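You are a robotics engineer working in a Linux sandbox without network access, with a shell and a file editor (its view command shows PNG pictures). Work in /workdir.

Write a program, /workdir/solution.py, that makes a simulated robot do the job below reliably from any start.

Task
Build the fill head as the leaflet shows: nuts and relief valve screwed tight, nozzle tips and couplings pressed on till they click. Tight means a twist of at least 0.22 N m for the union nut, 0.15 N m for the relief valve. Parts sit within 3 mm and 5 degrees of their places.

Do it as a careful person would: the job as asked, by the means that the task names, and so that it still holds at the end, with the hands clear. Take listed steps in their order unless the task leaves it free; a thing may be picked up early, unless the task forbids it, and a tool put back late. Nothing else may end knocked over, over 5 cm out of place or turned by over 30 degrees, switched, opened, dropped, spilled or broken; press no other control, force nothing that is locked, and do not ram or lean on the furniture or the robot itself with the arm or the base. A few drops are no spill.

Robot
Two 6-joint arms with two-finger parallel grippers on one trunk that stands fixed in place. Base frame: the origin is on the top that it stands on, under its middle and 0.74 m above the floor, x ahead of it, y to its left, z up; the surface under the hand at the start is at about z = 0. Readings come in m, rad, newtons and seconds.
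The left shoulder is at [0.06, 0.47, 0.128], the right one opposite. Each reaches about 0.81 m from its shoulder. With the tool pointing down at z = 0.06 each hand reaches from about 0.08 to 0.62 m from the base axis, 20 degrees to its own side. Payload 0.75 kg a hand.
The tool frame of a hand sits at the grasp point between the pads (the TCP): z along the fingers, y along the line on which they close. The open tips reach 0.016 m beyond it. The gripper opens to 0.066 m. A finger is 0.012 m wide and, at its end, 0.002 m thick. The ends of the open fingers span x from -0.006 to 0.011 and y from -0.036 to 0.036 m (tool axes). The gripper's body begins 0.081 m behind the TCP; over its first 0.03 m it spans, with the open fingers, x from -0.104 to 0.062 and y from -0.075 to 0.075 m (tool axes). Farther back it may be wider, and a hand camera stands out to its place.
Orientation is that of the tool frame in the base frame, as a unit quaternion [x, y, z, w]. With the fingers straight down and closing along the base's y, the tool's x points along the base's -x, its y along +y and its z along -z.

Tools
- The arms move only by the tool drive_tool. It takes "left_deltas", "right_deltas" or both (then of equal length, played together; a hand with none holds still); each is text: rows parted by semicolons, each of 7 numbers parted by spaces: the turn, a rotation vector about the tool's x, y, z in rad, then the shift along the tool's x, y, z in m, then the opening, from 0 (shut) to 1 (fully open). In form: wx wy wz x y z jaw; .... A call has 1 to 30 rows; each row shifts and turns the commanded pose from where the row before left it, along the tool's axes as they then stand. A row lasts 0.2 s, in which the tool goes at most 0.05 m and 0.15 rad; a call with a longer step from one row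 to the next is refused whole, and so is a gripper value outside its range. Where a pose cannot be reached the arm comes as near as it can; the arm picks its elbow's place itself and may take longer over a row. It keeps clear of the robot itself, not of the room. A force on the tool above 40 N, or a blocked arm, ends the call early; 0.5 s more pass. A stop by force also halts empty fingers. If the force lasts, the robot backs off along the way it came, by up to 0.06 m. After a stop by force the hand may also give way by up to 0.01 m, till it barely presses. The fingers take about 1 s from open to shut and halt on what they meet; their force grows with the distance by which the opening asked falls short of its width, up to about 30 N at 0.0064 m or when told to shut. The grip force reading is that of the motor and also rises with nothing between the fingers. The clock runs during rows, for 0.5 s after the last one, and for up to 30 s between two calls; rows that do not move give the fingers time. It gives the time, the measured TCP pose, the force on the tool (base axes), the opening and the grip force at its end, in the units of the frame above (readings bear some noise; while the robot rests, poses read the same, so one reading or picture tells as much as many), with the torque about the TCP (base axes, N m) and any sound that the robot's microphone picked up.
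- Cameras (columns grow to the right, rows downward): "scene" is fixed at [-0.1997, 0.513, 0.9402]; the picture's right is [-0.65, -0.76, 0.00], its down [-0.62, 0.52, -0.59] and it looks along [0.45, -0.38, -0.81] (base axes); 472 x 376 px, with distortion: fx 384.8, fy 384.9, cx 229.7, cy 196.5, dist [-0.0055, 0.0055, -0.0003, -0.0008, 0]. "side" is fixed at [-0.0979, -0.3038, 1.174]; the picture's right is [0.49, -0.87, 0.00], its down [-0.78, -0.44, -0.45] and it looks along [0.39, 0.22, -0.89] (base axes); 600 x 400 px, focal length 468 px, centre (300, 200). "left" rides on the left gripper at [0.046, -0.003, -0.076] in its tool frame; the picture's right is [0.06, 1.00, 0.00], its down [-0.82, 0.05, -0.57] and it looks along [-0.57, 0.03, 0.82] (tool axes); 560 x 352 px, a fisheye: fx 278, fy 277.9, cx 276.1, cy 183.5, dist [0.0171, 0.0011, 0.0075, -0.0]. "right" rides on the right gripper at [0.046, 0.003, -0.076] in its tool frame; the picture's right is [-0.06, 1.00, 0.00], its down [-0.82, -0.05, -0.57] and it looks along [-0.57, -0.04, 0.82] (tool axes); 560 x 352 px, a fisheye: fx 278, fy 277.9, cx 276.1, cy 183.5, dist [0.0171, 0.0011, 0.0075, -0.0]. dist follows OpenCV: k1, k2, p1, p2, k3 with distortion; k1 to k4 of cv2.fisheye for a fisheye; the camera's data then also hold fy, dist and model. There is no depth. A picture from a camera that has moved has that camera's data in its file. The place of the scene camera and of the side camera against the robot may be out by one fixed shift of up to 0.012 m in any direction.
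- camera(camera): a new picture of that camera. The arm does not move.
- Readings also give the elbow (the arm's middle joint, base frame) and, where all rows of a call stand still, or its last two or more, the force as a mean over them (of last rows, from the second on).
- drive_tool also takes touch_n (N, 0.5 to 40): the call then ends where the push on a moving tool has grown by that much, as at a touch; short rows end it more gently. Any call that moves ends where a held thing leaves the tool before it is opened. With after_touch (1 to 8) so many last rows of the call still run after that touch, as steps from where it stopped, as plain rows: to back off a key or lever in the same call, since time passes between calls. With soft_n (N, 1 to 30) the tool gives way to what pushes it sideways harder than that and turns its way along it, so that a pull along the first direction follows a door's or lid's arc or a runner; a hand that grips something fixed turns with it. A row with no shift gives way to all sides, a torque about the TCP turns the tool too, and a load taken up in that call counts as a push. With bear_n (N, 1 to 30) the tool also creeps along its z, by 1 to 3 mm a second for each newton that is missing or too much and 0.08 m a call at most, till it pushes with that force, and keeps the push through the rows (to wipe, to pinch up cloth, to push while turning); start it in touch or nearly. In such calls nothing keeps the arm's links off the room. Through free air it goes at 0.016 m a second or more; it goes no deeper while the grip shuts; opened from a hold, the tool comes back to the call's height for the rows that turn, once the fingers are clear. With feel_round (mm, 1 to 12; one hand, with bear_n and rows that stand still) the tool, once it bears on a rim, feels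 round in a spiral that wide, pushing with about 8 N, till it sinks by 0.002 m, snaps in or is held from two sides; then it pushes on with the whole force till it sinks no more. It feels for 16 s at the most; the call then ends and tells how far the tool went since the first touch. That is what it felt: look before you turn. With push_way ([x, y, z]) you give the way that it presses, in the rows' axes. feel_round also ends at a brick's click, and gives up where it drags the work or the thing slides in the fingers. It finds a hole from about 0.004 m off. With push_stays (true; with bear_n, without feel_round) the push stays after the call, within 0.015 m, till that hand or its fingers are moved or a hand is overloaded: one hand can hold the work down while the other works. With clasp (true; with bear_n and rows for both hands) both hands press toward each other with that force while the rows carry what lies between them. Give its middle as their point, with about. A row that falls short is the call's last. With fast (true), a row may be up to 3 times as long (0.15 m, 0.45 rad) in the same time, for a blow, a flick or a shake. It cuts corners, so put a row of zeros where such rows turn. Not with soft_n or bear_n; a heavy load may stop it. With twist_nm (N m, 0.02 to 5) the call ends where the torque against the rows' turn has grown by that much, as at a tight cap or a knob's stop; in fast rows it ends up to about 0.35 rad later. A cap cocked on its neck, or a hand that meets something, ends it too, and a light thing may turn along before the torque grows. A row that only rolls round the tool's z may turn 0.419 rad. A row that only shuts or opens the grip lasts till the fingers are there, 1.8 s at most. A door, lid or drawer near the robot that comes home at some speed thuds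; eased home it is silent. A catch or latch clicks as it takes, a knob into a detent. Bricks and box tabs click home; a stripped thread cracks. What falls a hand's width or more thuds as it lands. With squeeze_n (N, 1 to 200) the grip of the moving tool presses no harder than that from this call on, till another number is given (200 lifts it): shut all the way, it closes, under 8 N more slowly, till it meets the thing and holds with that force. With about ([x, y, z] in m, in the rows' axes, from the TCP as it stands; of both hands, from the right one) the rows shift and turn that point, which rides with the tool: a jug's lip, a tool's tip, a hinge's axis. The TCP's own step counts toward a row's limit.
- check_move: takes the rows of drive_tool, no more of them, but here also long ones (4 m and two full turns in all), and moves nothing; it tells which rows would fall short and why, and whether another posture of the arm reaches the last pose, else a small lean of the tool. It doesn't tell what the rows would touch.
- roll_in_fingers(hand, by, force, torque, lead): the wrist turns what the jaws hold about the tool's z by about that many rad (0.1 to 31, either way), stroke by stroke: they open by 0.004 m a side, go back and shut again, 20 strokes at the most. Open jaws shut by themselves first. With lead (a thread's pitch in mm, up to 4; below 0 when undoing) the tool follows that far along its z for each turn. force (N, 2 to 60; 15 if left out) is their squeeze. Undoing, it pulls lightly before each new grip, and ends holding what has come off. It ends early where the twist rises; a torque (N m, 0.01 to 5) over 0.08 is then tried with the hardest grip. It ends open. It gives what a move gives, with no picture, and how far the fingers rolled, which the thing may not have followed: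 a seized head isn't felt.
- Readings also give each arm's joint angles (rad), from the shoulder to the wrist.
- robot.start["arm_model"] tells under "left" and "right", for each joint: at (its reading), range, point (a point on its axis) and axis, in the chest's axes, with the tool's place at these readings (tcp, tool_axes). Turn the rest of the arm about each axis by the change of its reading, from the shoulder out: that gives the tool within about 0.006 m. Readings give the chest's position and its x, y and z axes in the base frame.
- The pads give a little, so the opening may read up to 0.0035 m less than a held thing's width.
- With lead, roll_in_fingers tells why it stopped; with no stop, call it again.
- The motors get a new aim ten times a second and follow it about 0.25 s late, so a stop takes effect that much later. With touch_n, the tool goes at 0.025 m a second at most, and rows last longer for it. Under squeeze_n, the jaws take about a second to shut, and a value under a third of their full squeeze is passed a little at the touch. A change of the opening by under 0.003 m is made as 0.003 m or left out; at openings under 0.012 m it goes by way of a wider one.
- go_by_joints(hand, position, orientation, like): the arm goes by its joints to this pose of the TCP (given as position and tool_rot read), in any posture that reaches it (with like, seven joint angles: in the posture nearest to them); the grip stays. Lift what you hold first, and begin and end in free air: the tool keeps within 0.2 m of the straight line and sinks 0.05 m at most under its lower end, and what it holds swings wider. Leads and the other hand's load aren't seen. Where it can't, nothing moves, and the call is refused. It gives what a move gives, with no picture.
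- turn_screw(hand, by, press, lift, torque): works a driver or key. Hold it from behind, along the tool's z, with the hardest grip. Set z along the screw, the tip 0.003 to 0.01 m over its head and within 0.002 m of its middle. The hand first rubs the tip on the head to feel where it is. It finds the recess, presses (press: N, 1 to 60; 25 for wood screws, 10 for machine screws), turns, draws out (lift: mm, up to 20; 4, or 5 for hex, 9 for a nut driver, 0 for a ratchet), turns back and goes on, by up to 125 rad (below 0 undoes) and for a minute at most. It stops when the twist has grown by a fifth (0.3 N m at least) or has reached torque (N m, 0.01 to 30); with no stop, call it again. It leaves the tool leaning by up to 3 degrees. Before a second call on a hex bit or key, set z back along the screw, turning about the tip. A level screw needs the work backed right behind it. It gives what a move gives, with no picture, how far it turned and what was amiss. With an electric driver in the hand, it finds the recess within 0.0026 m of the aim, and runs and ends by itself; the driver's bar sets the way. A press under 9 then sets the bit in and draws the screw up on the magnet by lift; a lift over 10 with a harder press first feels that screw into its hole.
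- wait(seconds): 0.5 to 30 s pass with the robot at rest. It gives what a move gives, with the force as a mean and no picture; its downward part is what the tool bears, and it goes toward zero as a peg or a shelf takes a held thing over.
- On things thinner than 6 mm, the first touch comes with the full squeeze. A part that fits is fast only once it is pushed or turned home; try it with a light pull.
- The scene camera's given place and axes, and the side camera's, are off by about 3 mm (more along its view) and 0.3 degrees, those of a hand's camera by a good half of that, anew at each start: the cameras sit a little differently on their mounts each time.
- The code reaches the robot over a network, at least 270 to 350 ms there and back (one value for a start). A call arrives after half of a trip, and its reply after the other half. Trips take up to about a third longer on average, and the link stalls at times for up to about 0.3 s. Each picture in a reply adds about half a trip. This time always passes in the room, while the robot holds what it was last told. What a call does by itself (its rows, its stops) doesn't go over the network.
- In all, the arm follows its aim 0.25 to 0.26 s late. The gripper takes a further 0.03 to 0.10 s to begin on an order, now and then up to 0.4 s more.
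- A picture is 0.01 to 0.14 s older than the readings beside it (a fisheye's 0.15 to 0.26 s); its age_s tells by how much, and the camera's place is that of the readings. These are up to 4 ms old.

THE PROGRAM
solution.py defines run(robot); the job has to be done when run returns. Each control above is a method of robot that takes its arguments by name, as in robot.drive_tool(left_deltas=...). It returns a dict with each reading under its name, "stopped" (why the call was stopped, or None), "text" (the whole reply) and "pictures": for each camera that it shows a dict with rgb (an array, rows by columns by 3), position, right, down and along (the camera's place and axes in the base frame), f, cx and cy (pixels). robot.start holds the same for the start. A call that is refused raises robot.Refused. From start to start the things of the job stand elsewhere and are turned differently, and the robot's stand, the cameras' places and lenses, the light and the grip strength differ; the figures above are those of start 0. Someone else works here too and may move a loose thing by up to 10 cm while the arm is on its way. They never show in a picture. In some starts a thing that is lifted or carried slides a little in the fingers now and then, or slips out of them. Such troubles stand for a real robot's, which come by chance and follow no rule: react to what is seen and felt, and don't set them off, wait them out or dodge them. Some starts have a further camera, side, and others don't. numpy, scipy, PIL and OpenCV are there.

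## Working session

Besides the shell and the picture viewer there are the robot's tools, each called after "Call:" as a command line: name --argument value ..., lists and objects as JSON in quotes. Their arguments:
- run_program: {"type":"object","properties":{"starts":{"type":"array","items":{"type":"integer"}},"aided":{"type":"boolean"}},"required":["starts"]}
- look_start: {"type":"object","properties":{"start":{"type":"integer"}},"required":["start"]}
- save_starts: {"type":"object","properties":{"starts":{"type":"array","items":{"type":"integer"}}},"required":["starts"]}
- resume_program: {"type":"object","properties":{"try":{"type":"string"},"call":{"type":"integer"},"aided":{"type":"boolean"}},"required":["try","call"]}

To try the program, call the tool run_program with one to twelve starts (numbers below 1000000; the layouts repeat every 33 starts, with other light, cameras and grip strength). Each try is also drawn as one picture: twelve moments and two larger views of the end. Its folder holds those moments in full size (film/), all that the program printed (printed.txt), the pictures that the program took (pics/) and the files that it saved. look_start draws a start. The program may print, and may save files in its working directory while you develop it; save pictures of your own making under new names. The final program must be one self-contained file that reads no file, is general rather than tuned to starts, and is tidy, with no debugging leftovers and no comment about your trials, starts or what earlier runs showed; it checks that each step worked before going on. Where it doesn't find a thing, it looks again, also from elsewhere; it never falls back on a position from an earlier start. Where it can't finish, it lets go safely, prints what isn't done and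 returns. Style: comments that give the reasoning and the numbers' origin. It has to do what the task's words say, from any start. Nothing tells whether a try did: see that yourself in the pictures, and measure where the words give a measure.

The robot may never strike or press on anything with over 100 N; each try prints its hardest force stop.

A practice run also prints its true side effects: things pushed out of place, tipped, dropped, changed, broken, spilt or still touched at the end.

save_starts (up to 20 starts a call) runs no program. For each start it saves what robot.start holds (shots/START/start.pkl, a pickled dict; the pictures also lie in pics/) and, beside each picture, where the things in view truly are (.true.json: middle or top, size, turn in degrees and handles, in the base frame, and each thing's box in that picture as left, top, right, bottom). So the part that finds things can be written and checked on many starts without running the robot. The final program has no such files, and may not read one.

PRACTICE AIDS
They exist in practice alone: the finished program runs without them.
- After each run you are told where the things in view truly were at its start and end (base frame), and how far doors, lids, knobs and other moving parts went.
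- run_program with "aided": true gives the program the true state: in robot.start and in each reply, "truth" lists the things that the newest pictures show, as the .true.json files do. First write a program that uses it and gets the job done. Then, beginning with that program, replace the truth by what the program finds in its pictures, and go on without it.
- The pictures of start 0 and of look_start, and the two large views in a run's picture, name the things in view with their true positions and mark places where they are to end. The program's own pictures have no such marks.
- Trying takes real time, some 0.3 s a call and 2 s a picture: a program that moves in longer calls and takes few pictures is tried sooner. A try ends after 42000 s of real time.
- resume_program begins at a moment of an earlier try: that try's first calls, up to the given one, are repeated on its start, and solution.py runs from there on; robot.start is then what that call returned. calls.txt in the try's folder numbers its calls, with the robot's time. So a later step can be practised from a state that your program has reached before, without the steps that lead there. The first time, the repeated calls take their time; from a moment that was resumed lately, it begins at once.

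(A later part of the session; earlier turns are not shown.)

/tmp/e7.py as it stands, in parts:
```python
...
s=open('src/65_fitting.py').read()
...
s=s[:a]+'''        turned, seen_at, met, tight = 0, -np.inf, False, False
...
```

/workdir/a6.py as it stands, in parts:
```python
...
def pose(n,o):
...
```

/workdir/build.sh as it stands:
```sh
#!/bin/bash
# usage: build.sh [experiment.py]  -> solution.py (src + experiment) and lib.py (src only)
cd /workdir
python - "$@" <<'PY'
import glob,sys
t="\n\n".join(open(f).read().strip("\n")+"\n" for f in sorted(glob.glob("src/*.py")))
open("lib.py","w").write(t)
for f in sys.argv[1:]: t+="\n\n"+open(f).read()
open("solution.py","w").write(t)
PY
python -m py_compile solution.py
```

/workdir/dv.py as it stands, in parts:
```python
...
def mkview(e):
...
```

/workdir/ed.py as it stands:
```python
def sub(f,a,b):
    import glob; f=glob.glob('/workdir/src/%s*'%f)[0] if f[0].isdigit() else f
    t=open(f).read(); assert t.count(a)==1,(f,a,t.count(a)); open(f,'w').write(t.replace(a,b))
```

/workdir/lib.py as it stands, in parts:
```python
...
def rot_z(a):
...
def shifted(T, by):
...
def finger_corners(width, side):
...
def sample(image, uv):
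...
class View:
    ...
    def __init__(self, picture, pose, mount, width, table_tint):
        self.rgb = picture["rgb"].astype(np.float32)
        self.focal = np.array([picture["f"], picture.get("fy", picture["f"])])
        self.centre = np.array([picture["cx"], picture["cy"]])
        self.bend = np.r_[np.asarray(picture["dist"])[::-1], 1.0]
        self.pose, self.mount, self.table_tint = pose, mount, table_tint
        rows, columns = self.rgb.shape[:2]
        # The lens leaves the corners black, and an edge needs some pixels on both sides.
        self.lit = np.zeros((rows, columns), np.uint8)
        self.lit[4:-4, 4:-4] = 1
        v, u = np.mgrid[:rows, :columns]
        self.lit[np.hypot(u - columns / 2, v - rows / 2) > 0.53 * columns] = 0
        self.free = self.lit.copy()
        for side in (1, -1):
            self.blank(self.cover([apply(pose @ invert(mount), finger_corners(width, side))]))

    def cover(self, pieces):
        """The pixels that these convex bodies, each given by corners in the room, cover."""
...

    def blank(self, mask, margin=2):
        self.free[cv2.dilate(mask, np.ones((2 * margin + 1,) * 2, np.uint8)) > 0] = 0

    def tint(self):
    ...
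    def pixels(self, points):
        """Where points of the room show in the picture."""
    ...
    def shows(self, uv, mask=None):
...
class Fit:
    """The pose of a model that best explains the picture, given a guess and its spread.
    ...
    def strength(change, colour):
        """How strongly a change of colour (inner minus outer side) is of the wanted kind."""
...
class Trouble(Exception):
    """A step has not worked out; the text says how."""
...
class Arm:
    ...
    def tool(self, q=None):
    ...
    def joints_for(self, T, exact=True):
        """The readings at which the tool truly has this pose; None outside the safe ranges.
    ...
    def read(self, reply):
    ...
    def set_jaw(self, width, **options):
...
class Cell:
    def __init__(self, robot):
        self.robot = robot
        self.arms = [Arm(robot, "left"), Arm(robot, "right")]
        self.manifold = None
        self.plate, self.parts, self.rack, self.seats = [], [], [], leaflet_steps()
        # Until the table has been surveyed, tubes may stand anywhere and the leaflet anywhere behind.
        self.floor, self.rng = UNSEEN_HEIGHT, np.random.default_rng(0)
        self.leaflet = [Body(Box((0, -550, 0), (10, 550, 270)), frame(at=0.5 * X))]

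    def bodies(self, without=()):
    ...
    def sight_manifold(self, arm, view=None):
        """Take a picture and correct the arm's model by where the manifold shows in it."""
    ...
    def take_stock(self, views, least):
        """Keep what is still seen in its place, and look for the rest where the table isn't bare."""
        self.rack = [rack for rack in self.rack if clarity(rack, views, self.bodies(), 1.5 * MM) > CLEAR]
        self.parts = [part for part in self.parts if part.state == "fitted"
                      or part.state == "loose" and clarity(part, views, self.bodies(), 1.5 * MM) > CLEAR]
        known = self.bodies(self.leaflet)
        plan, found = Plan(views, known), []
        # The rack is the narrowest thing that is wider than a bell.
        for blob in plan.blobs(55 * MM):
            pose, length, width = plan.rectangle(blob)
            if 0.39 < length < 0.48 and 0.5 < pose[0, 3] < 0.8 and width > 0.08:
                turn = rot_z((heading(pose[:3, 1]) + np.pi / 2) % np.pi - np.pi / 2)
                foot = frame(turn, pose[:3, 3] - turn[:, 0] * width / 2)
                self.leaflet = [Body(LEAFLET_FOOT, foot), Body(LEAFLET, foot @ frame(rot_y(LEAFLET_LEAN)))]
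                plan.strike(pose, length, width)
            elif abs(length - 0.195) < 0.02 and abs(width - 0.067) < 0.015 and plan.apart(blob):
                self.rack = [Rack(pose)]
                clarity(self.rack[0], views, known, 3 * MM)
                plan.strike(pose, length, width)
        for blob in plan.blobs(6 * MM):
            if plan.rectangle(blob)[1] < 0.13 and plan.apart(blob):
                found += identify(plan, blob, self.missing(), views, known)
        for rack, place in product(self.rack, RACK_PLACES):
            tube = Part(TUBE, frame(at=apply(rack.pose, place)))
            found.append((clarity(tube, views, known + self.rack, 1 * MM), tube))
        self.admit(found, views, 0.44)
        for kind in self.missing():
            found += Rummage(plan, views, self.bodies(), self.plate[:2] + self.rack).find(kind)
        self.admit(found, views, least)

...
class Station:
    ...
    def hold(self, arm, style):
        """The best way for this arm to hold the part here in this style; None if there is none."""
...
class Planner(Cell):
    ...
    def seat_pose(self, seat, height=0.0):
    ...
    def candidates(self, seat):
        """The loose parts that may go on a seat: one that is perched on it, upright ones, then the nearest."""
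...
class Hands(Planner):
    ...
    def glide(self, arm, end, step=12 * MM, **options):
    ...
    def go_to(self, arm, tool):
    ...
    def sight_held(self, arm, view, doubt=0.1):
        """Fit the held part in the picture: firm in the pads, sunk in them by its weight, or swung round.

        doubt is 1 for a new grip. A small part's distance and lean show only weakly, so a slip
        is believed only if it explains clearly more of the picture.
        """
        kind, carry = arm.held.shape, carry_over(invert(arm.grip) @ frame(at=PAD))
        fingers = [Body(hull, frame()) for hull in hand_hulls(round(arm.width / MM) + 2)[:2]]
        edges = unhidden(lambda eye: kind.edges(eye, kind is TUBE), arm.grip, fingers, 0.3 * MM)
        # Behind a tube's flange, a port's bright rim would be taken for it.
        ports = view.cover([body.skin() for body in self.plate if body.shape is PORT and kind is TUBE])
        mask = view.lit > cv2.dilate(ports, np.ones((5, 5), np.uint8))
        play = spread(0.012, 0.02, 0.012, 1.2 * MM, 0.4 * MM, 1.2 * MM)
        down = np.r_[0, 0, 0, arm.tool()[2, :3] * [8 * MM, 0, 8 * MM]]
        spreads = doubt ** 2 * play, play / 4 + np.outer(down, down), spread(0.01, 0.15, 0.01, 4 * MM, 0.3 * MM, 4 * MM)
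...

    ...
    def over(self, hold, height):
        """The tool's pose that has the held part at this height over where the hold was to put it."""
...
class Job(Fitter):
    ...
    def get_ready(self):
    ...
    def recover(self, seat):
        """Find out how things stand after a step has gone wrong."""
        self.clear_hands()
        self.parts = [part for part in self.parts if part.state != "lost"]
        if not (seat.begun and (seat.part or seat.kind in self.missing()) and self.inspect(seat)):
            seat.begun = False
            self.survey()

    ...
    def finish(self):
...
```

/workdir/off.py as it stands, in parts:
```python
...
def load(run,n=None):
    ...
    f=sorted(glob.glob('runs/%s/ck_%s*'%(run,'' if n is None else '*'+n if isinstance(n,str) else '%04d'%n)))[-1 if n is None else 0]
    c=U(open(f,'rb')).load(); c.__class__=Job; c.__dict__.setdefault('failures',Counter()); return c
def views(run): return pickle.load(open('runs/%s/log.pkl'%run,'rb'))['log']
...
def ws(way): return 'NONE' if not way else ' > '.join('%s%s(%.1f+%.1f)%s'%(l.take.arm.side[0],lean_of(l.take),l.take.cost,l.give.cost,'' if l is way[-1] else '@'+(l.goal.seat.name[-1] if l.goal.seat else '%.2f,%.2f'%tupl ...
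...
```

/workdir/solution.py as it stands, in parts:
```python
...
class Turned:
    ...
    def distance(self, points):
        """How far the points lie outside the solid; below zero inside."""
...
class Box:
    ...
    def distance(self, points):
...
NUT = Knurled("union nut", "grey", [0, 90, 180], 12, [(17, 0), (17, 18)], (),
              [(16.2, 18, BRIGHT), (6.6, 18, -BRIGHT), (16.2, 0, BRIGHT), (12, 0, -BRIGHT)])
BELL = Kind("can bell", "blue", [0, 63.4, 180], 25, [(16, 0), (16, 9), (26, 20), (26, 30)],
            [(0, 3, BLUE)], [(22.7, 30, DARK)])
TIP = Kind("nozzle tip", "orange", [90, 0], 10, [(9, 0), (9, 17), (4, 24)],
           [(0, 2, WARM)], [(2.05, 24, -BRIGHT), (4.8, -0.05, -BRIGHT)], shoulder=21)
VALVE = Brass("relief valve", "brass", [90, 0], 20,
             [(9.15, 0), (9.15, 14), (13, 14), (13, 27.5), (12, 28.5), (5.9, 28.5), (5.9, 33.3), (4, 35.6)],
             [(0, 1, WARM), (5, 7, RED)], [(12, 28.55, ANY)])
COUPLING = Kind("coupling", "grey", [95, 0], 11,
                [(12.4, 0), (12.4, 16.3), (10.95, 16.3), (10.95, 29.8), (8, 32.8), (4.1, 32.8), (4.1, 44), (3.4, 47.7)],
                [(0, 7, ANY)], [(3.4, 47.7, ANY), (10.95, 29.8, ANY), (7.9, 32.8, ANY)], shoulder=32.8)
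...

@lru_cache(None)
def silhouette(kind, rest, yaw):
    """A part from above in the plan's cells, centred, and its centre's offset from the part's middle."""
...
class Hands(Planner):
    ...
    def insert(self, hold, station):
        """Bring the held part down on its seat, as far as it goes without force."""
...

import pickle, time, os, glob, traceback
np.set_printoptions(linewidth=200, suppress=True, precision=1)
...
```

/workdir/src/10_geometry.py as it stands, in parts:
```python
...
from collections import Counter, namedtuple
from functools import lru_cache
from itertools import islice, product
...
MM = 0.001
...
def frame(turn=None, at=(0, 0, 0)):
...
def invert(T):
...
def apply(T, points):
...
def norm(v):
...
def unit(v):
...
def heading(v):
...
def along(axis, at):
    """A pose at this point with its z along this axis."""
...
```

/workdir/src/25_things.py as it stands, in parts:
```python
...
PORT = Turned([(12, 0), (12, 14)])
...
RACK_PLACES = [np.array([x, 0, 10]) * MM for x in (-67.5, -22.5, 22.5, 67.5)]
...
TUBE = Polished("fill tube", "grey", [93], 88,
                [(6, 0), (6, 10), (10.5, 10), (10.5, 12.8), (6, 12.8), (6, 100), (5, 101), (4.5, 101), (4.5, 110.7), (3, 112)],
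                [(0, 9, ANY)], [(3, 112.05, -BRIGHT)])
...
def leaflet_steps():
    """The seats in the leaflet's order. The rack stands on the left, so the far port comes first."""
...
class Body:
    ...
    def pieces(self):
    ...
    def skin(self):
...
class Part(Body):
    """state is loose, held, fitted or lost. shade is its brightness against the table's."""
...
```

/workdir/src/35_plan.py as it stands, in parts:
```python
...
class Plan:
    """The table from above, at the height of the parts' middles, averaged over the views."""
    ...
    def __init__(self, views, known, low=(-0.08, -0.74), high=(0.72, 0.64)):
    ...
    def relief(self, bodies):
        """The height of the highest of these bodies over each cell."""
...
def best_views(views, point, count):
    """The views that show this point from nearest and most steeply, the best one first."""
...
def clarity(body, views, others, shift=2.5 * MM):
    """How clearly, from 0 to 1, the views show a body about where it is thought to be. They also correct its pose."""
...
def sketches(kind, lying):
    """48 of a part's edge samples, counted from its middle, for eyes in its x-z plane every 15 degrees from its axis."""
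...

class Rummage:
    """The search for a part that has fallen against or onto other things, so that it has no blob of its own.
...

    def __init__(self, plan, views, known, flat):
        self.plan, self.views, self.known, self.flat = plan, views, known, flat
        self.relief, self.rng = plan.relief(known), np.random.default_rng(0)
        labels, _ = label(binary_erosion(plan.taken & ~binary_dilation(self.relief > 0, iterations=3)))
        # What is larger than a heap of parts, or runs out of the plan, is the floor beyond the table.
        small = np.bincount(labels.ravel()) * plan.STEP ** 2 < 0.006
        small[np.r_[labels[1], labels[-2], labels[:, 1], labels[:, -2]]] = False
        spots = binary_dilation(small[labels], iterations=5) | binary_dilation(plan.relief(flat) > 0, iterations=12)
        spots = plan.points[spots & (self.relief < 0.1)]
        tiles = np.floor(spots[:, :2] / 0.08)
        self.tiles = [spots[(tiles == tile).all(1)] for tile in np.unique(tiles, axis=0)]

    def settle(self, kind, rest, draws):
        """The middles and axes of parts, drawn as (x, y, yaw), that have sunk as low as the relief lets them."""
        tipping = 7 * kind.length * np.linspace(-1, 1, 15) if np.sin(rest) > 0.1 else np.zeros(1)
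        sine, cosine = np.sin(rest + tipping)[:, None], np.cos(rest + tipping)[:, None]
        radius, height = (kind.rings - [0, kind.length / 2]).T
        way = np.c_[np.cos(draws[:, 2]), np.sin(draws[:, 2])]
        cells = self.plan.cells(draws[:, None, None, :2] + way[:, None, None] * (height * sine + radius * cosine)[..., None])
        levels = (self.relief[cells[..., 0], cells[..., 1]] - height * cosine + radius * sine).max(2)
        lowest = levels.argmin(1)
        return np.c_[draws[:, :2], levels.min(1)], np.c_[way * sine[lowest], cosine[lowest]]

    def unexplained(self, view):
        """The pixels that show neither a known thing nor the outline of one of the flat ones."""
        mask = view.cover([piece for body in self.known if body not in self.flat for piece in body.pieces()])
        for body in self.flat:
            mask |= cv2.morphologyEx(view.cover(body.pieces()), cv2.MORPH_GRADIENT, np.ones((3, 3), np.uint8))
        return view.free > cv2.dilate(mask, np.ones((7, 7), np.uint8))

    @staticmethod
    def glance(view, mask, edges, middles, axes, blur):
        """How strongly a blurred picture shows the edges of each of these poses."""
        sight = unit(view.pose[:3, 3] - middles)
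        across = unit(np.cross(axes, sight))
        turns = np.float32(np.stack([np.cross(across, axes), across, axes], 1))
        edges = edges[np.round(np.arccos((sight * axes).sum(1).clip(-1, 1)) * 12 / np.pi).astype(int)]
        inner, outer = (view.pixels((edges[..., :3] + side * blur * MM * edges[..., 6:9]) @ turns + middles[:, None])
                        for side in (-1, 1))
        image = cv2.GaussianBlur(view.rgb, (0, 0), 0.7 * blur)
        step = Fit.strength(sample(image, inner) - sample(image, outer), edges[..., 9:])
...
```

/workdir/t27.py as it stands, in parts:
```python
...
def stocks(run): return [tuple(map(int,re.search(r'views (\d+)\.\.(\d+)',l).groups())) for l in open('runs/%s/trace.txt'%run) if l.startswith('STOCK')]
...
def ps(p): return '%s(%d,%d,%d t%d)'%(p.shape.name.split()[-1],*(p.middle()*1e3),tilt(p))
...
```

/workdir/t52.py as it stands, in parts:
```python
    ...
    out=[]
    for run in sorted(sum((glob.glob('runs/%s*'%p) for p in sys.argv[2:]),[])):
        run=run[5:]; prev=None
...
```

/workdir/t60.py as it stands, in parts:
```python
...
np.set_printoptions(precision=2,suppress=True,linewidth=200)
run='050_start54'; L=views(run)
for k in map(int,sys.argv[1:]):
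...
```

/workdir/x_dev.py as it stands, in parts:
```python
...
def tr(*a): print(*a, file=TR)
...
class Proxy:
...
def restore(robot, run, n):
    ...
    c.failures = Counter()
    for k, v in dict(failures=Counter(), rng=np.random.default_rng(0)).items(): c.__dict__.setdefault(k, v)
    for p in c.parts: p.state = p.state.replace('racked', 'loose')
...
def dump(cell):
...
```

```bash
cd /workdir; cat > e17.py <<'E'
from ed import sub
t=open('src/35_plan.py').read()
a=t.index('    def __init__(self, plan, views, known, flat):'); 
new='''    def __init__(self, plan, views, known, flat):
        self.plan, self.views, self.known, self.flat = plan, views, known, flat
        self.relief, self.rng = plan.relief(known), np.random.default_rng(0)
        self.remains = [self.unexplained(view) for view in views]
        labels, _ = label(binary_erosion(plan.taken & ~binary_dilation(self.relief > 0, iterations=3)))
        # What is larger than a heap of parts, or runs out of the plan, is the floor beyond the table.
        small = np.bincount(labels.ravel()) * plan.STEP ** 2 < 0.006
        small[np.r_[labels[1], labels[-2], labels[:, 1], labels[:, -2]]] = False
        spots = binary_dilation(small[labels], iterations=5) | binary_dilation(plan.relief(flat) > 0, iterations=12)
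        spots = plan.points[spots & (self.relief < 0.1)]
        tiles = np.floor(spots[:, :2] / 0.08)
        self.tiles = [spots[(tiles == tile).all(1)] for tile in np.unique(tiles, axis=0)]

    def unexplained(self, view):
        """The view, less the pixels that show a known thing or the outline of one of the flat ones."""
        mask = view.cover([piece for body in self.known if body not in self.flat for piece in body.pieces()])
        for body in self.flat:
            mask |= cv2.morphologyEx(view.cover(body.pieces()), cv2.MORPH_GRADIENT, np.ones((3, 3), np.uint8))
        rest = copy(view)
        rest.free = view.without(view.free, mask, 3)
        return rest

    def settle(self, kind, rest, draws, steps):
        """The middles and axes of parts, drawn as (x, y, yaw), that have sunk as low as the relief lets them."""
        tipping = 7 * kind.length * np.linspace(-1, 1, steps) if np.sin(rest) > 0.1 else np.zeros(1)
        sine, cosine = np.sin(rest + tipping)[:, None], np.cos(rest + tipping)[:, None]
        radius, height = (kind.rings - [0, kind.length / 2]).T
        way = np.c_[np.cos(draws[:, 2]), np.sin(draws[:, 2])]
        cells = self.plan.cells(draws[:, None, None, :2] + way[:, None, None] * (height * sine + radius * cosine)[..., None])
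        levels = (self.relief[cells[..., 0], cells[..., 1]] - height * cosine + radius * sine).max(2)
        lowest = levels.argmin(1)
        return np.c_[draws[:, :2], levels.min(1)], np.c_[way * sine[lowest], cosine[lowest]]

    @staticmethod
    def glance(view, edges, middles, axes, blur):
        """How strongly a blurred picture shows the edges of each of these poses."""
        sight = unit(view.pose[:3, 3] - middles)
        across = unit(np.cross(axes, sight))
        turns = np.float32(np.stack([np.cross(across, axes), across, axes], 1))
        edges = edges[np.round(np.arccos((sight * axes).sum(1).clip(-1, 1)) * 12 / np.pi).astype(int)]
        inner, outer = (view.pixels((edges[..., :3] + side * blur * MM * edges[..., 6:9]) @ turns + middles[:, None])
                        for side in (-1, 1))
        image = cv2.GaussianBlur(view.rgb, (0, 0), 0.7 * blur)
        step = Fit.strength(sample(image, inner) - sample(image, outer), edges[..., 9:])
        return np.where(view.shows(outer), np.tanh(step / 20), 0.15).mean(1)

    def improve(self, kind, rest, draws, place, blurs):
        """Judge poses by the best views of a place, and vary the better ones, once for each blur."""
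        views, edges = best_views(self.remains, place, 3), sketches(kind, bool(np.sin(rest) > 0.1))
        for blur in blurs:
            middles, axes = self.settle(kind, rest, draws, int(45 / blur) | 1)
            score = np.mean([self.glance(view, edges, middles, axes, blur) for view in views], 0)
            best = np.argsort(-score)[:20]
            draws = np.repeat(draws[best], 30, 0) + self.rng.normal(0, blur * MM, (600, 3)) * [0.7, 0.7, 1.5 / kind.length]
            # A long part's flanks fit wherever it is along them, and either way round.
            draws[1::2, :2] += np.repeat(axes[best, :2], 15, 0) * self.rng.normal(0, 0.04 * blur * kind.length, (300, 1))
            draws[::3, 2] += np.pi
        middle, axis = middles[best[0]], axes[best[0]]
        return Lead(score[best[0]], Part(kind, along(axis, middle - axis * kind.length / 2)), rest, draws)

    def find(self, kind):
        """The likeliest parts of this kind, each with its clarity."""
        leads = []
        for spots, rest in product(self.tiles, kind.rests):
            count = 100 + len(spots) * (1 + int(50 * kind.length) * (np.sin(rest) > 0.1))
            draws = np.c_[self.rng.choice(spots, count)[:, :2], self.rng.uniform(-np.pi, np.pi, count)]
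            leads.append(self.improve(kind, rest, draws, spots.mean(0), (3, 2)))
        leads = [self.improve(kind, lead.rest, lead.draws, lead.part.middle(), (3, 2, 1.3, 1))
                 for lead in sorted(leads, key=lambda lead: -lead.score)[:16]]
        # The best of so many poses looks fair by chance, so it has to be clearer than a part with a blob of its own.
        return [((lead.score + clarity(lead.part, self.views, self.known)) / 2 - 0.1, lead.part)
                for lead in sorted(leads, key=lambda lead: -lead.score)[:8]]
'''
open('src/35_plan.py','w').write(t[:a]+new+'\n\n')
sub('35','''class Rummage:''','''Lead = namedtuple("Lead", "score part rest draws")


class Rummage:''')
sub('30','''        self.free = self.lit.copy()
        for side in (1, -1):
            self.blank(self.cover([apply(pose @ invert(mount), finger_corners(width, side))]))
''','''        self.free = self.without(self.lit, self.cover([apply(pose @ invert(mount), finger_corners(width, side))
                                                       for side in (1, -1)]))
''')
sub('30','''    def blank(self, mask, margin=2):
        self.free[cv2.dilate(mask, np.ones((2 * margin + 1,) * 2, np.uint8)) > 0] = 0
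''','''    @staticmethod
    def without(mask, covered, margin=2):
        return mask > cv2.dilate(covered, np.ones((2 * margin + 1,) * 2, np.uint8))
''')
sub('60','''        ports = view.cover([body.skin() for body in self.plate if body.shape is PORT and kind is TUBE])
        mask = view.lit > cv2.dilate(ports, np.ones((5, 5), np.uint8))
''','''        mask = view.without(view.lit, view.cover([body.skin() for body in self.plate if body.shape is PORT and kind is TUBE]))
''')
sub('10','from functools','from copy import copy\nfrom functools')
sub('50','''        self.plate, self.parts, self.rack, self.seats = [], [], [], leaflet_steps()
''','''        self.plate, self.parts, self.rack, self.seats = [], [], [], leaflet_steps()
        self.gone = []      # parts that turned out not to be where they were thought to be
''')
sub('50','''        for rack, place in product(self.rack, RACK_PLACES):
            tube = Part(TUBE, frame(at=apply(rack.pose, place)))
''','''        holes = [apply(rack.pose, place) for rack, place in product(self.rack, RACK_PLACES)]
        for place in holes + [apply(self.manifold, seat.place) for seat in self.seats if seat.kind is TUBE and not seat.part]:
            tube = Part(TUBE, frame(at=place))
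''')
sub('50','''            found += Rummage(plan, views, self.bodies(), self.plate[:2] + self.rack).find(kind)
''','''            for value, part in Rummage(plan, views, self.bodies(), self.plate[:2] + self.rack).find(kind):
                # What has misled once will look the same again.
                misled = sum(gone.shape is kind and norm(gone.middle() - part.middle()) < 20 * MM for gone in self.gone)
                found.append((value - 0.05 * misled, part))
''')
sub('70','''        self.parts = [part for part in self.parts if part.state != "lost"]
''','''        self.gone += [part for part in self.parts if part.state == "lost"]
        self.parts = [part for part in self.parts if part.state != "lost"]
''')
E
PYTHONPATH=. python e17.py && ./build.sh x_dev.py >/dev/null; grep -n "blank(\|\.free" src/*.py dv.py | cut -c1-150; head -24 src/10_geometry.py
sed -i "s/c.__dict__.setdefault('failures',Counter()); return c/c.__dict__.setdefault('failures',Counter()); c.__dict__.setdefault('gone',[]); return c/" off.py
sed -i "s/dict(failures=Counter(), rng=/dict(gone=[], failures=Counter(), rng=/" x_dev.py
cat > t58.py <<'E'
from t27 import *
run='050_start54'; L=views(run)
for k in map(int,sys.argv[1:]):
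    c=load(run,586); a,b=stocks(run)[k]
    c.parts=[p for p in c.parts if p.state!='lost' and p is not c.seats[4].part]; c.seats[4].part=None
    V=[mkview(L[i]) for i in range(a,b+1)]; known=c.bodies(c.leaflet); plan=Plan(V,known); t=time.time()
    found=Rummage(plan,V,c.bodies(),c.plate[:2]+c.rack).find(TUBE)
    tube=Part(TUBE,c.seat_pose(c.seats[4]))
    print(k,len(V),'%.0fs'%(time.time()-t),'port %.2f'%clarity(tube,V,known,1*MM),*['%.2f %s az%.0f'%(v,ps(p)[4:],np.degrees(heading(p.pose[:3,2]))) for v,p in sorted(found,key=lambda e:-e[0])[:4]],flush=True)
E
python t58.py 2 3 4 5 6 & python t58.py 7 9 10 12 13 > v/o2; wait; cat v/o2
```

```text
src/30_camera.py:54:        self.free = self.without(self.lit, self.cover([apply(pose @ invert(mount), finger_corners(width, side))
src/30_camera.py:90:        mask = self.free if mask is None else mask
src/35_plan.py:19:            weight = unit(view.pose[:3, 3] - self.points)[..., 2] ** 6 * view.shows(uv, view.free > hidden)
src/35_plan.py:120:    return np.median([sample(view.rgb, view.pixels(axis)).mean(1) / np.median(view.rgb[view.free > 0].mean(1))
src/35_plan.py:176:        rest.free = view.without(view.free, mask, 3)
src/50_cell.py:15:    tint = view.tint()[(view.free > 0) & (view.rgb[..., 1] > 40)]
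"""Builds the fill head: relief valve, fill tubes, union nuts, can bells, nozzle tips, couplings.

The arms' readings are degrees off, so everything is placed by the hand cameras:

1. Each arm looks at the bolted manifold from several postures and learns its own errors.
2. The table is surveyed from above, and the loose parts are found by their outlines.
3. Seat by seat, in the leaflet's order, a part is brought over: set down and taken anew on
   the way where no one grip will do. It is then screwed or pressed home, and its height gauged.
4. Whatever doesn't work out raises Trouble: the hands are cleared, the seat and the table are
   looked at again, and the step is tried anew, by another grip if there is one.

Lengths are in m and angles in rad, unless they are said to be otherwise.
"""
import re
from collections import Counter, namedtuple
from copy import copy
from functools import lru_cache
from itertools import islice, product

import cv2
import numpy as np
from scipy.ndimage import binary_dilation, binary_erosion, label
from scipy.spatial import ConvexHull
from scipy.spatial.transform import Rotation
2 36 14s port 0.26 0.55 (427,-222,7 t93) az-22 0.55 (427,-222,7 t93) az-22 0.55 (427,-222,7 t93) az-22 0.54 (427,-222,7 t93) az-22
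3 36 14s port 0.26 0.45 (297,-20,54 t96) az-126 0.44 (297,-20,55 t96) az-126 0.28 (206,567,8 t92) az1 0.28 (206,567,8 t92) az1
4 36 14s port 0.28 0.41 (297,-21,54 t93) az-125 0.37 (293,-25,51 t93) az-122 0.30 (266,-140,29 t120) az90 0.27 (270,-113,51 t92) az-92
5 72 15s port 0.28 0.48 (297,-20,53 t97) az-127 0.48 (297,-20,53 t97) az-127 0.47 (297,-20,53 t97) az-127 0.26 (266,-102,50 t102) az-88
6 36 14s port 0.28 0.42 (297,-21,54 t96) az-126 0.40 (296,-20,53 t93) az-125 0.29 (267,-145,26 t114) az90 0.27 (270,-111,50 t93) az-93
7 72 14s port 0.26 0.44 (297,-20,54 t97) az-126 0.44 (296,-20,51 t93) az-126 0.40 (291,-28,51 t92) az53 0.32 (267,-139,33 t121) az90
9 36 14s port 0.27 0.35 (290,-36,51 t92) az-125 0.34 (290,-36,51 t93) az-125 0.27 (317,67,49 t88) az178 0.26 (270,-113,50 t93) az-93
10 72 15s port 0.34 0.44 (296,-22,54 t99) az-127 0.43 (296,-22,54 t99) az-127 0.42 (296,-22,54 t99) az-127 0.30 (291,-36,69 t115) az62
12 36 14s port 0.25 0.42 (297,-21,54 t96) az-126 0.38 (297,-21,53 t93) az-125 0.32 (268,-184,24 t87) az94 0.27 (270,-111,50 t93) az-93
13 72 15s port 0.30 0.45 (298,-20,53 t96) az-127 0.45 (298,-20,53 t96) az-127 0.43 (297,-20,54 t96) az-127 0.31 (267,-122,51 t93) az90
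```

```bash
cd /workdir
python - <<'E'
t=open('/workdir/runs/050_start54/solution.py').read(); open('/workdir/v/oldlib.py','w').write(t[:t.index('import pickle, time')])
E
cat > t61.py <<'E'
from t27 import *
sys.path.insert(0,'v'); import oldlib
src=open('v/oldlib.py').read(); ns=dict(vars(lib)); exec(src[src.index('@lru_cache(None)\ndef sketches'):src.index('# ----',src.index('class Rummage'))],ns); Old=ns['Rummage']
for run in sys.argv[1:]:
    c=load(run,'survey'); L=views(run); a,b=stocks(run)[0]; V=[mkview(L[i]) for i in range(a,b+1)]; every=c.parts; out=[]
    for kind in (NUT,TIP,VALVE,COUPLING,BELL):
        gone=min((p for p in every if p.shape is kind),key=lambda p:p.shade); c.parts=[p for p in every if p is not gone]
        plan=Plan(V,c.bodies(c.leaflet)); o=kind.name.split()[-1]
        for cls in (Old,Rummage):
            t=time.time(); F=cls(plan,V,c.bodies(),c.plate[:2]+c.rack).find(kind); dt=time.time()-t
            F=[(v,p) for v,p in F if 0.12<min(norm((p.middle()-a.shoulder)[:2]) for a in c.arms)<.68 and all(b.distance(p.middle()[None])>3*MM for b in c.bodies())]
            right=[norm(p.middle()-gone.middle())<.005 and p.pose[:3,2]@gone.pose[:3,2]>.9 for v,p in F]; near=[norm(p.middle()-gone.middle())<.025 for v,p in F]
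            o+=' %.2f/%.2f/%.2f'%(max([v for (v,p),r in zip(F,right) if r],default=0),max([v for (v,p),r,n in zip(F,right,near) if n and not r],default=0),max([v for (v,p),n in zip(F,near) if not n],default=0))
        out.append(o+' %.0fs'%dt)
    print(run[2:],' | '.join(out),flush=True)
E
time (python t61.py 050_start51 050_start56 049_start38 & python t61.py 050_start57 049_start49 048_start45 > v/o2; wait; cat v/o2)
```

```text
0_start51 nut 0.81/0.45/0.20 0.81/0.44/0.20 10s | tip 0.54/0.36/0.10 0.60/0.37/0.11 9s | valve 0.63/0.19/0.18 0.63/0.19/0.19 10s | coupling 0.39/0.00/0.28 0.39/0.00/0.30 11s | bell 0.80/0.32/0.03 0.80/0.32/0.05 13s
0_start56 nut 0.80/0.45/0.23 0.80/0.45/0.22 11s | tip 0.73/0.46/0.06 0.69/0.45/0.03 9s | valve 0.57/0.00/0.30 0.57/0.00/0.30 10s | coupling 0.43/0.00/0.23 0.42/0.00/0.24 10s | bell 0.83/0.28/0.00 0.83/0.30/0.00 10s
9_start38 nut 0.76/0.43/0.20 0.82/0.46/0.22 9s | tip 0.72/0.34/0.08 0.72/0.34/0.03 10s | valve 0.63/0.30/0.18 0.63/0.24/0.00 10s | coupling 0.48/0.00/0.28 0.47/0.00/0.28 14s | bell 0.82/0.31/0.04 0.82/0.31/0.04 12s
0_start57 nut 0.82/0.47/0.00 0.82/0.46/0.00 9s | tip 0.71/0.36/0.08 0.69/0.36/0.13 7s | valve 0.59/0.20/0.16 0.59/0.20/0.15 8s | coupling 0.51/0.24/0.35 0.51/0.24/0.33 10s | bell 0.71/0.28/0.05 0.71/0.29/0.05 11s
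9_start49 nut 0.80/0.46/0.19 0.80/0.46/0.20 10s | tip 0.65/0.38/0.19 0.00/0.49/0.15 10s | valve 0.60/0.33/0.23 0.60/0.32/0.23 10s | coupling 0.34/0.00/0.29 0.34/0.23/0.27 10s | bell 0.72/0.32/0.00 0.72/0.32/0.00 10s
8_start45 nut 0.82/0.46/0.24 0.82/0.46/0.22 10s | tip 0.69/0.35/0.10 0.69/0.35/0.10 9s | valve 0.70/0.27/0.17 0.70/0.27/0.18 11s | coupling 0.46/0.37/0.29 0.46/0.34/0.32 13s | bell 0.69/0.30/0.00 0.70/0.32/0.05 14s
real	6m52.643s
user	13m14.816s
sys	0m1.684s
```

```bash
cd /workdir; cat > e18.py <<'E'
from ed import sub
sub('50','''        holes = [apply(rack.pose, place) for rack, place in product(self.rack, RACK_PLACES)]
        for place in holes + [apply(self.manifold, seat.place) for seat in self.seats if seat.kind is TUBE and not seat.part]:
            tube = Part(TUBE, frame(at=place))
            found.append((clarity(tube, views, known + self.rack, 1 * MM), tube))
''','''        # Tubes stand in the rack or in ports; an empty port looks a little like a tube from above.
        holes = [(apply(rack.pose, place), 0) for rack, place in product(self.rack, RACK_PLACES)]
        holes += [(apply(self.manifold, seat.place), 0.1) for seat in self.seats if seat.kind is TUBE and not seat.part]
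        for place, likeness in holes:
            tube = Part(TUBE, frame(at=place))
            found.append((clarity(tube, views, known + self.rack, 1 * MM) - likeness, tube))
''')
E
PYTHONPATH=. python e18.py && ./build.sh x_dev.py > /dev/null; cat > t62.py <<'E'
from t27 import *
for run in sorted(sum((glob.glob('runs/%s*'%p) for p in sys.argv[1:]),[])):
    run=run[5:]; c=load(run,'survey'); out=[]; t=time.time()
    L=views(run); a,b=stocks(run)[0]; V=[mkview(L[i]) for i in range(a,b+1)]
    e=max(clarity(Part(TUBE,c.seat_pose(s)),V,c.bodies(),1*MM) for s in c.seats[1:5])
    for seat in c.seats:
        p,w=next(((p,w) for p in c.candidates(seat) if (w:=c.way(p,seat))),(c.candidates(seat)[0],None))
        if seat.kind is TUBE or not w or min(min(h.arm.joints_for(h.tool,False)[2] for h in (l.take,l.give)) for l in w)<0.7:
            out.append(('' if seat.kind is TUBE else seat.name.split()[1]+':')+ws(w)+('' if not w else ' e%.2f'%min(min(h.arm.joints_for(h.tool,False)[2] for h in (l.take,l.give)) for l in w)))
        p.pose,p.state,seat.part=c.seat_pose(seat),'fitted',p
    print(run[2:].replace('start',''),'%.2f'%e,' | '.join(out),flush=True)
E
time (python t62.py 050 048 & python t62.py 049 047 > v/o2; wait; cat v/o2)
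python - <<'E'
import sys; sys.path.insert(0,'/workdir')
from t27 import *
run='050_start54'; L=views(run); c=load(run,586)
for k in (3,4,6):
    a,b=stocks(run)[k]; V=[mkview(L[i]) for i in range(a,b+1)]
    print([round(clarity(Part(TUBE,c.seat_pose(s)),V,[b for b in c.bodies() if b is not s.part and b is not c.seats[4].part],1*MM),2) for s in c.seats[1:5]])
E
```

```text
8_34 0.31 valve:NONE | r-37(1.7+1.4) e0.89 | l-25(0.7+2.6) e0.62 | l-25(0.7+0.4) e1.18 | l-12(0.3+0.3) e1.24 | tip:NONE
8_35 0.29 r52(2.2+1.7) e0.93 | l-25(0.7+1.9) e0.66 | l-25(0.7+0.5) e1.21 | l-12(0.3+0.3) e1.26 | nut:r12(3.4+0.7)@0.14,0.02 > r-25(1.2+1.3) e0.69
8_36 0.27 l-25(0.7+2.3) e0.82 | l-12(0.3+0.7) e0.94 | l-12(0.4+0.3) e1.33 | l-12(0.3+0.3) e1.61
8_37 0.32 l-12(0.4+0.9) e0.91 | l-12(0.4+0.3) e1.42 | l-12(0.4+0.3) e1.71 | l-12(0.3+0.3) e1.93 | tip:NONE
8_45 0.31 l-25(0.6+3.7) e0.62 | l-25(0.6+0.5) e1.19 | l-12(0.3+0.3) e1.27 | l-12(0.3+0.3) e1.59
8_46 0.28 r52(2.0+1.7) e1.04 | l-25(0.6+2.6) e0.61 | l-25(0.6+0.5) e1.18 | l-12(0.3+0.3) e1.24 | coupling:NONE
8_47 0.28 l-25(0.7+2.1) e0.92 | l-12(0.4+0.5) e1.02 | l-12(0.3+0.3) e1.39 | l-12(0.3+0.3) e1.66
8_64 0.29 valve:NONE | r62(2.0+1.6) e1.01 | l-25(0.5+2.4) e0.63 | l-25(0.5+0.5) e1.18 | l-12(0.3+0.3) e1.23
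0_51 0.28 l-25(0.5+2.0) e0.92 | l-12(0.3+0.5) e1.02 | l-12(0.3+0.3) e1.40 | l-12(0.3+0.3) e1.67 | tip:NONE
0_53 0.33 r62(3.0+1.6) e0.73 | l-25(0.5+2.1) e0.65 | l-25(0.5+0.5) e1.20 | l-12(0.3+0.3) e1.25 | tip:NONE
0_54 0.30 l-25(0.7+0.5)@2 > r-12(0.3+0.3) e1.14 | l-37(1.5+1.9) e1.01 | l-25(0.7+0.5) e1.14 | l-12(0.3+0.3) e1.20 | tip:NONE | coupling:NONE
0_56 0.33 r-25(1.3+0.5) e0.77 | l-25(0.7+0.8) e0.95 | l-12(0.3+0.4) e1.07 | l-12(0.3+0.3) e1.46
0_57 0.30 r-37(1.7+1.4) e0.90 | l-37(1.6+1.9) e1.01 | l-25(0.5+0.5) e1.15 | l-12(0.3+0.3) e1.21
0_58 0.32 l-25(0.5+2.3) e0.81 | l-25(0.5+0.5) e1.30 | l-12(0.3+0.3) e1.38 | l-12(0.3+0.3) e1.69
0_59 0.30 l-12(0.4+0.8) e0.95 | l-12(0.4+0.3) e1.45 | l-12(0.3+0.3) e1.73 | l-12(0.3+0.3) e1.95 | coupling:NONE
0_60 0.25 l-25(0.7+1.7) e1.04 | l-12(0.4+0.3) e1.13 | l-12(0.4+0.3) e1.48 | l-12(0.3+0.3) e1.76
7_29 0.29 r-37(2.2+1.4) e0.72 | l52(1.6+1.8) e1.27 | l-25(0.8+0.5) e1.14 | l-12(0.3+0.3) e1.20
7_30 0.26 l52(1.7+2.8) e1.20 | l-25(0.5+0.6) e1.06 | l-12(0.3+0.3) e1.13 | l-12(0.3+0.3) e1.47 | coupling:NONE
[np.float64(0.72), np.float64(0.7), np.float64(0.61), np.float64(0.26)]
[np.float64(0.72), np.float64(0.7), np.float64(0.59), np.float64(0.28)]
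[np.float64(0.74), np.float64(0.69), np.float64(0.65), np.float64(0.28)]Traceback (most recent call last):
  File "/workdir/t62.py", line 7, in <module>
    p,w=next(((p,w) for p in c.candidates(seat) if (w:=c.way(p,seat))),(c.candidates(seat)[0],None))
                                                                        ~~~~~~~~~~~~~~~~~~^^^
IndexError: list index out of range

real	7m0.422s
user	8m5.274s
sys	0m0.694s
```

```bash
cd /workdir; cat > e19.py <<'E'
from ed import sub
sub('55', '''        else:               # the fisheye sees a long part end on at a lean of 0.47, and loses its foot below -0.6
            doubt = np.exp(-((style.lean - 0.47) / 0.4) ** 2) + np.clip(-2.5 * (style.lean + 0.5), 0, 1)
''', '''        else:               # a long part's foot is seen end on at a lean of 0.47, and hardly at all at great leans
            doubt = np.exp(-((style.lean - 0.47) / 0.4) ** 2) + np.clip(2 * abs(style.lean) - 1, 0, 1)
''')
E
PYTHONPATH=. python e19.py; cat > x_tube.py <<'E'
# tubes are let fall at the port, over the rack or on the way; the job's own recovery has to cope
def fall(job, arm):
    part = arm.held; tr('DROP', (arm.tool() @ arm.grip)[:3, 3] * 1e3)
    part.pose, part.state, arm.held = arm.tool() @ arm.grip, 'lost', None
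    arm.set_jaw(arm.width + 8 * MM); arm.robot.wait(seconds=1); arm.set_jaw(0)
    raise Trouble('the fill tube has slipped out of the fingers')
def run(robot):
    job = Job(Proxy(robot)); rng = np.random.default_rng(int(robot.start['left_position'][2] * 1e6)); todo = {}
    _insert = Job.insert
    def insert(self, hold, station):
        arm, where = hold.arm, todo.pop('now', None)
        if where == 'rack': fall(self, arm)
        if where == 'port':
            self.go_to(arm, self.over(hold, station.rise)); self.sight_manifold(arm)
            self.glide(arm, shifted(self.over(hold, 18 * MM), rot_z(rng.uniform(0, 7)) @ X * rng.uniform(6, 12) * MM)); fall(self, arm)
        _insert(self, hold, station)
    Job.insert = insert
    try:
        job.get_ready()
        job.seats[0].part = valve = next(p for p in job.parts if p.shape is VALVE) if 0 else None
        for seat, where in zip(job.seats[1:5], rng.permutation(['port', 'port', 'rack', 'port'])):
            todo['now'] = where
            for attempt in range(5):
                try:
                    if attempt: job.recover(seat)
                    job.step(seat); break
                except Trouble as e: print(seat.name, e)
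            else: break
        job.finish()
    finally: dump(job)
E
./build.sh x_dev.py x_tube.py; python un.py; python t62.py 050_start53 050_start54 048_start35 048_start64 047_start29 047_start30
```

```text
unused ['_']
long lines 0 max 129 lines 2302
7_29 0.29 r-37(2.1+1.3) e0.72 | l-37(1.5+1.8) e1.01 | l-25(0.8+0.5) e1.14 | l-12(0.3+0.3) e1.20
7_30 0.26 l-37(1.5+3.3) e0.90 | l-25(0.5+0.6) e1.06 | l-12(0.3+0.3) e1.13 | l-12(0.3+0.3) e1.47 | coupling:NONE
8_35 0.29 r-45(2.5+2.1) e0.79 | l-25(0.7+1.9) e0.66 | l-25(0.7+0.5) e1.21 | l-12(0.3+0.3) e1.26 | nut:r12(3.4+0.7)@0.14,0.02 > r-25(1.2+1.3) e0.69
8_64 0.29 valve:NONE | r-45(2.2+2.1) e0.89 | l-25(0.5+2.4) e0.63 | l-25(0.5+0.5) e1.18 | l-12(0.3+0.3) e1.23
0_53 0.33 l-25(0.6+0.5)@2 > r-12(0.3+0.3) e1.20 | l-25(0.5+2.1) e0.65 | l-25(0.5+0.5) e1.20 | l-12(0.3+0.3) e1.25 | tip:NONE
0_54 0.30 l-25(0.7+0.5)@2 > r-12(0.3+0.3) e1.14 | l-37(1.4+1.8) e1.01 | l-25(0.7+0.5) e1.14 | l-12(0.3+0.3) e1.20 | tip:NONE | coupling:NONE
```

```bash
cd /workdir; PYTHONPATH=. python -c "
from ed import sub
sub('55','np.clip(2 * abs(style.lean) - 1, 0, 1)','np.clip(3 * (abs(style.lean) - 0.5), 0, 1)')"; ./build.sh x_dev.py x_tube.py; python -c "import ast;ast.parse(open('solution.py').read())"
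```

```text
(no output)
```

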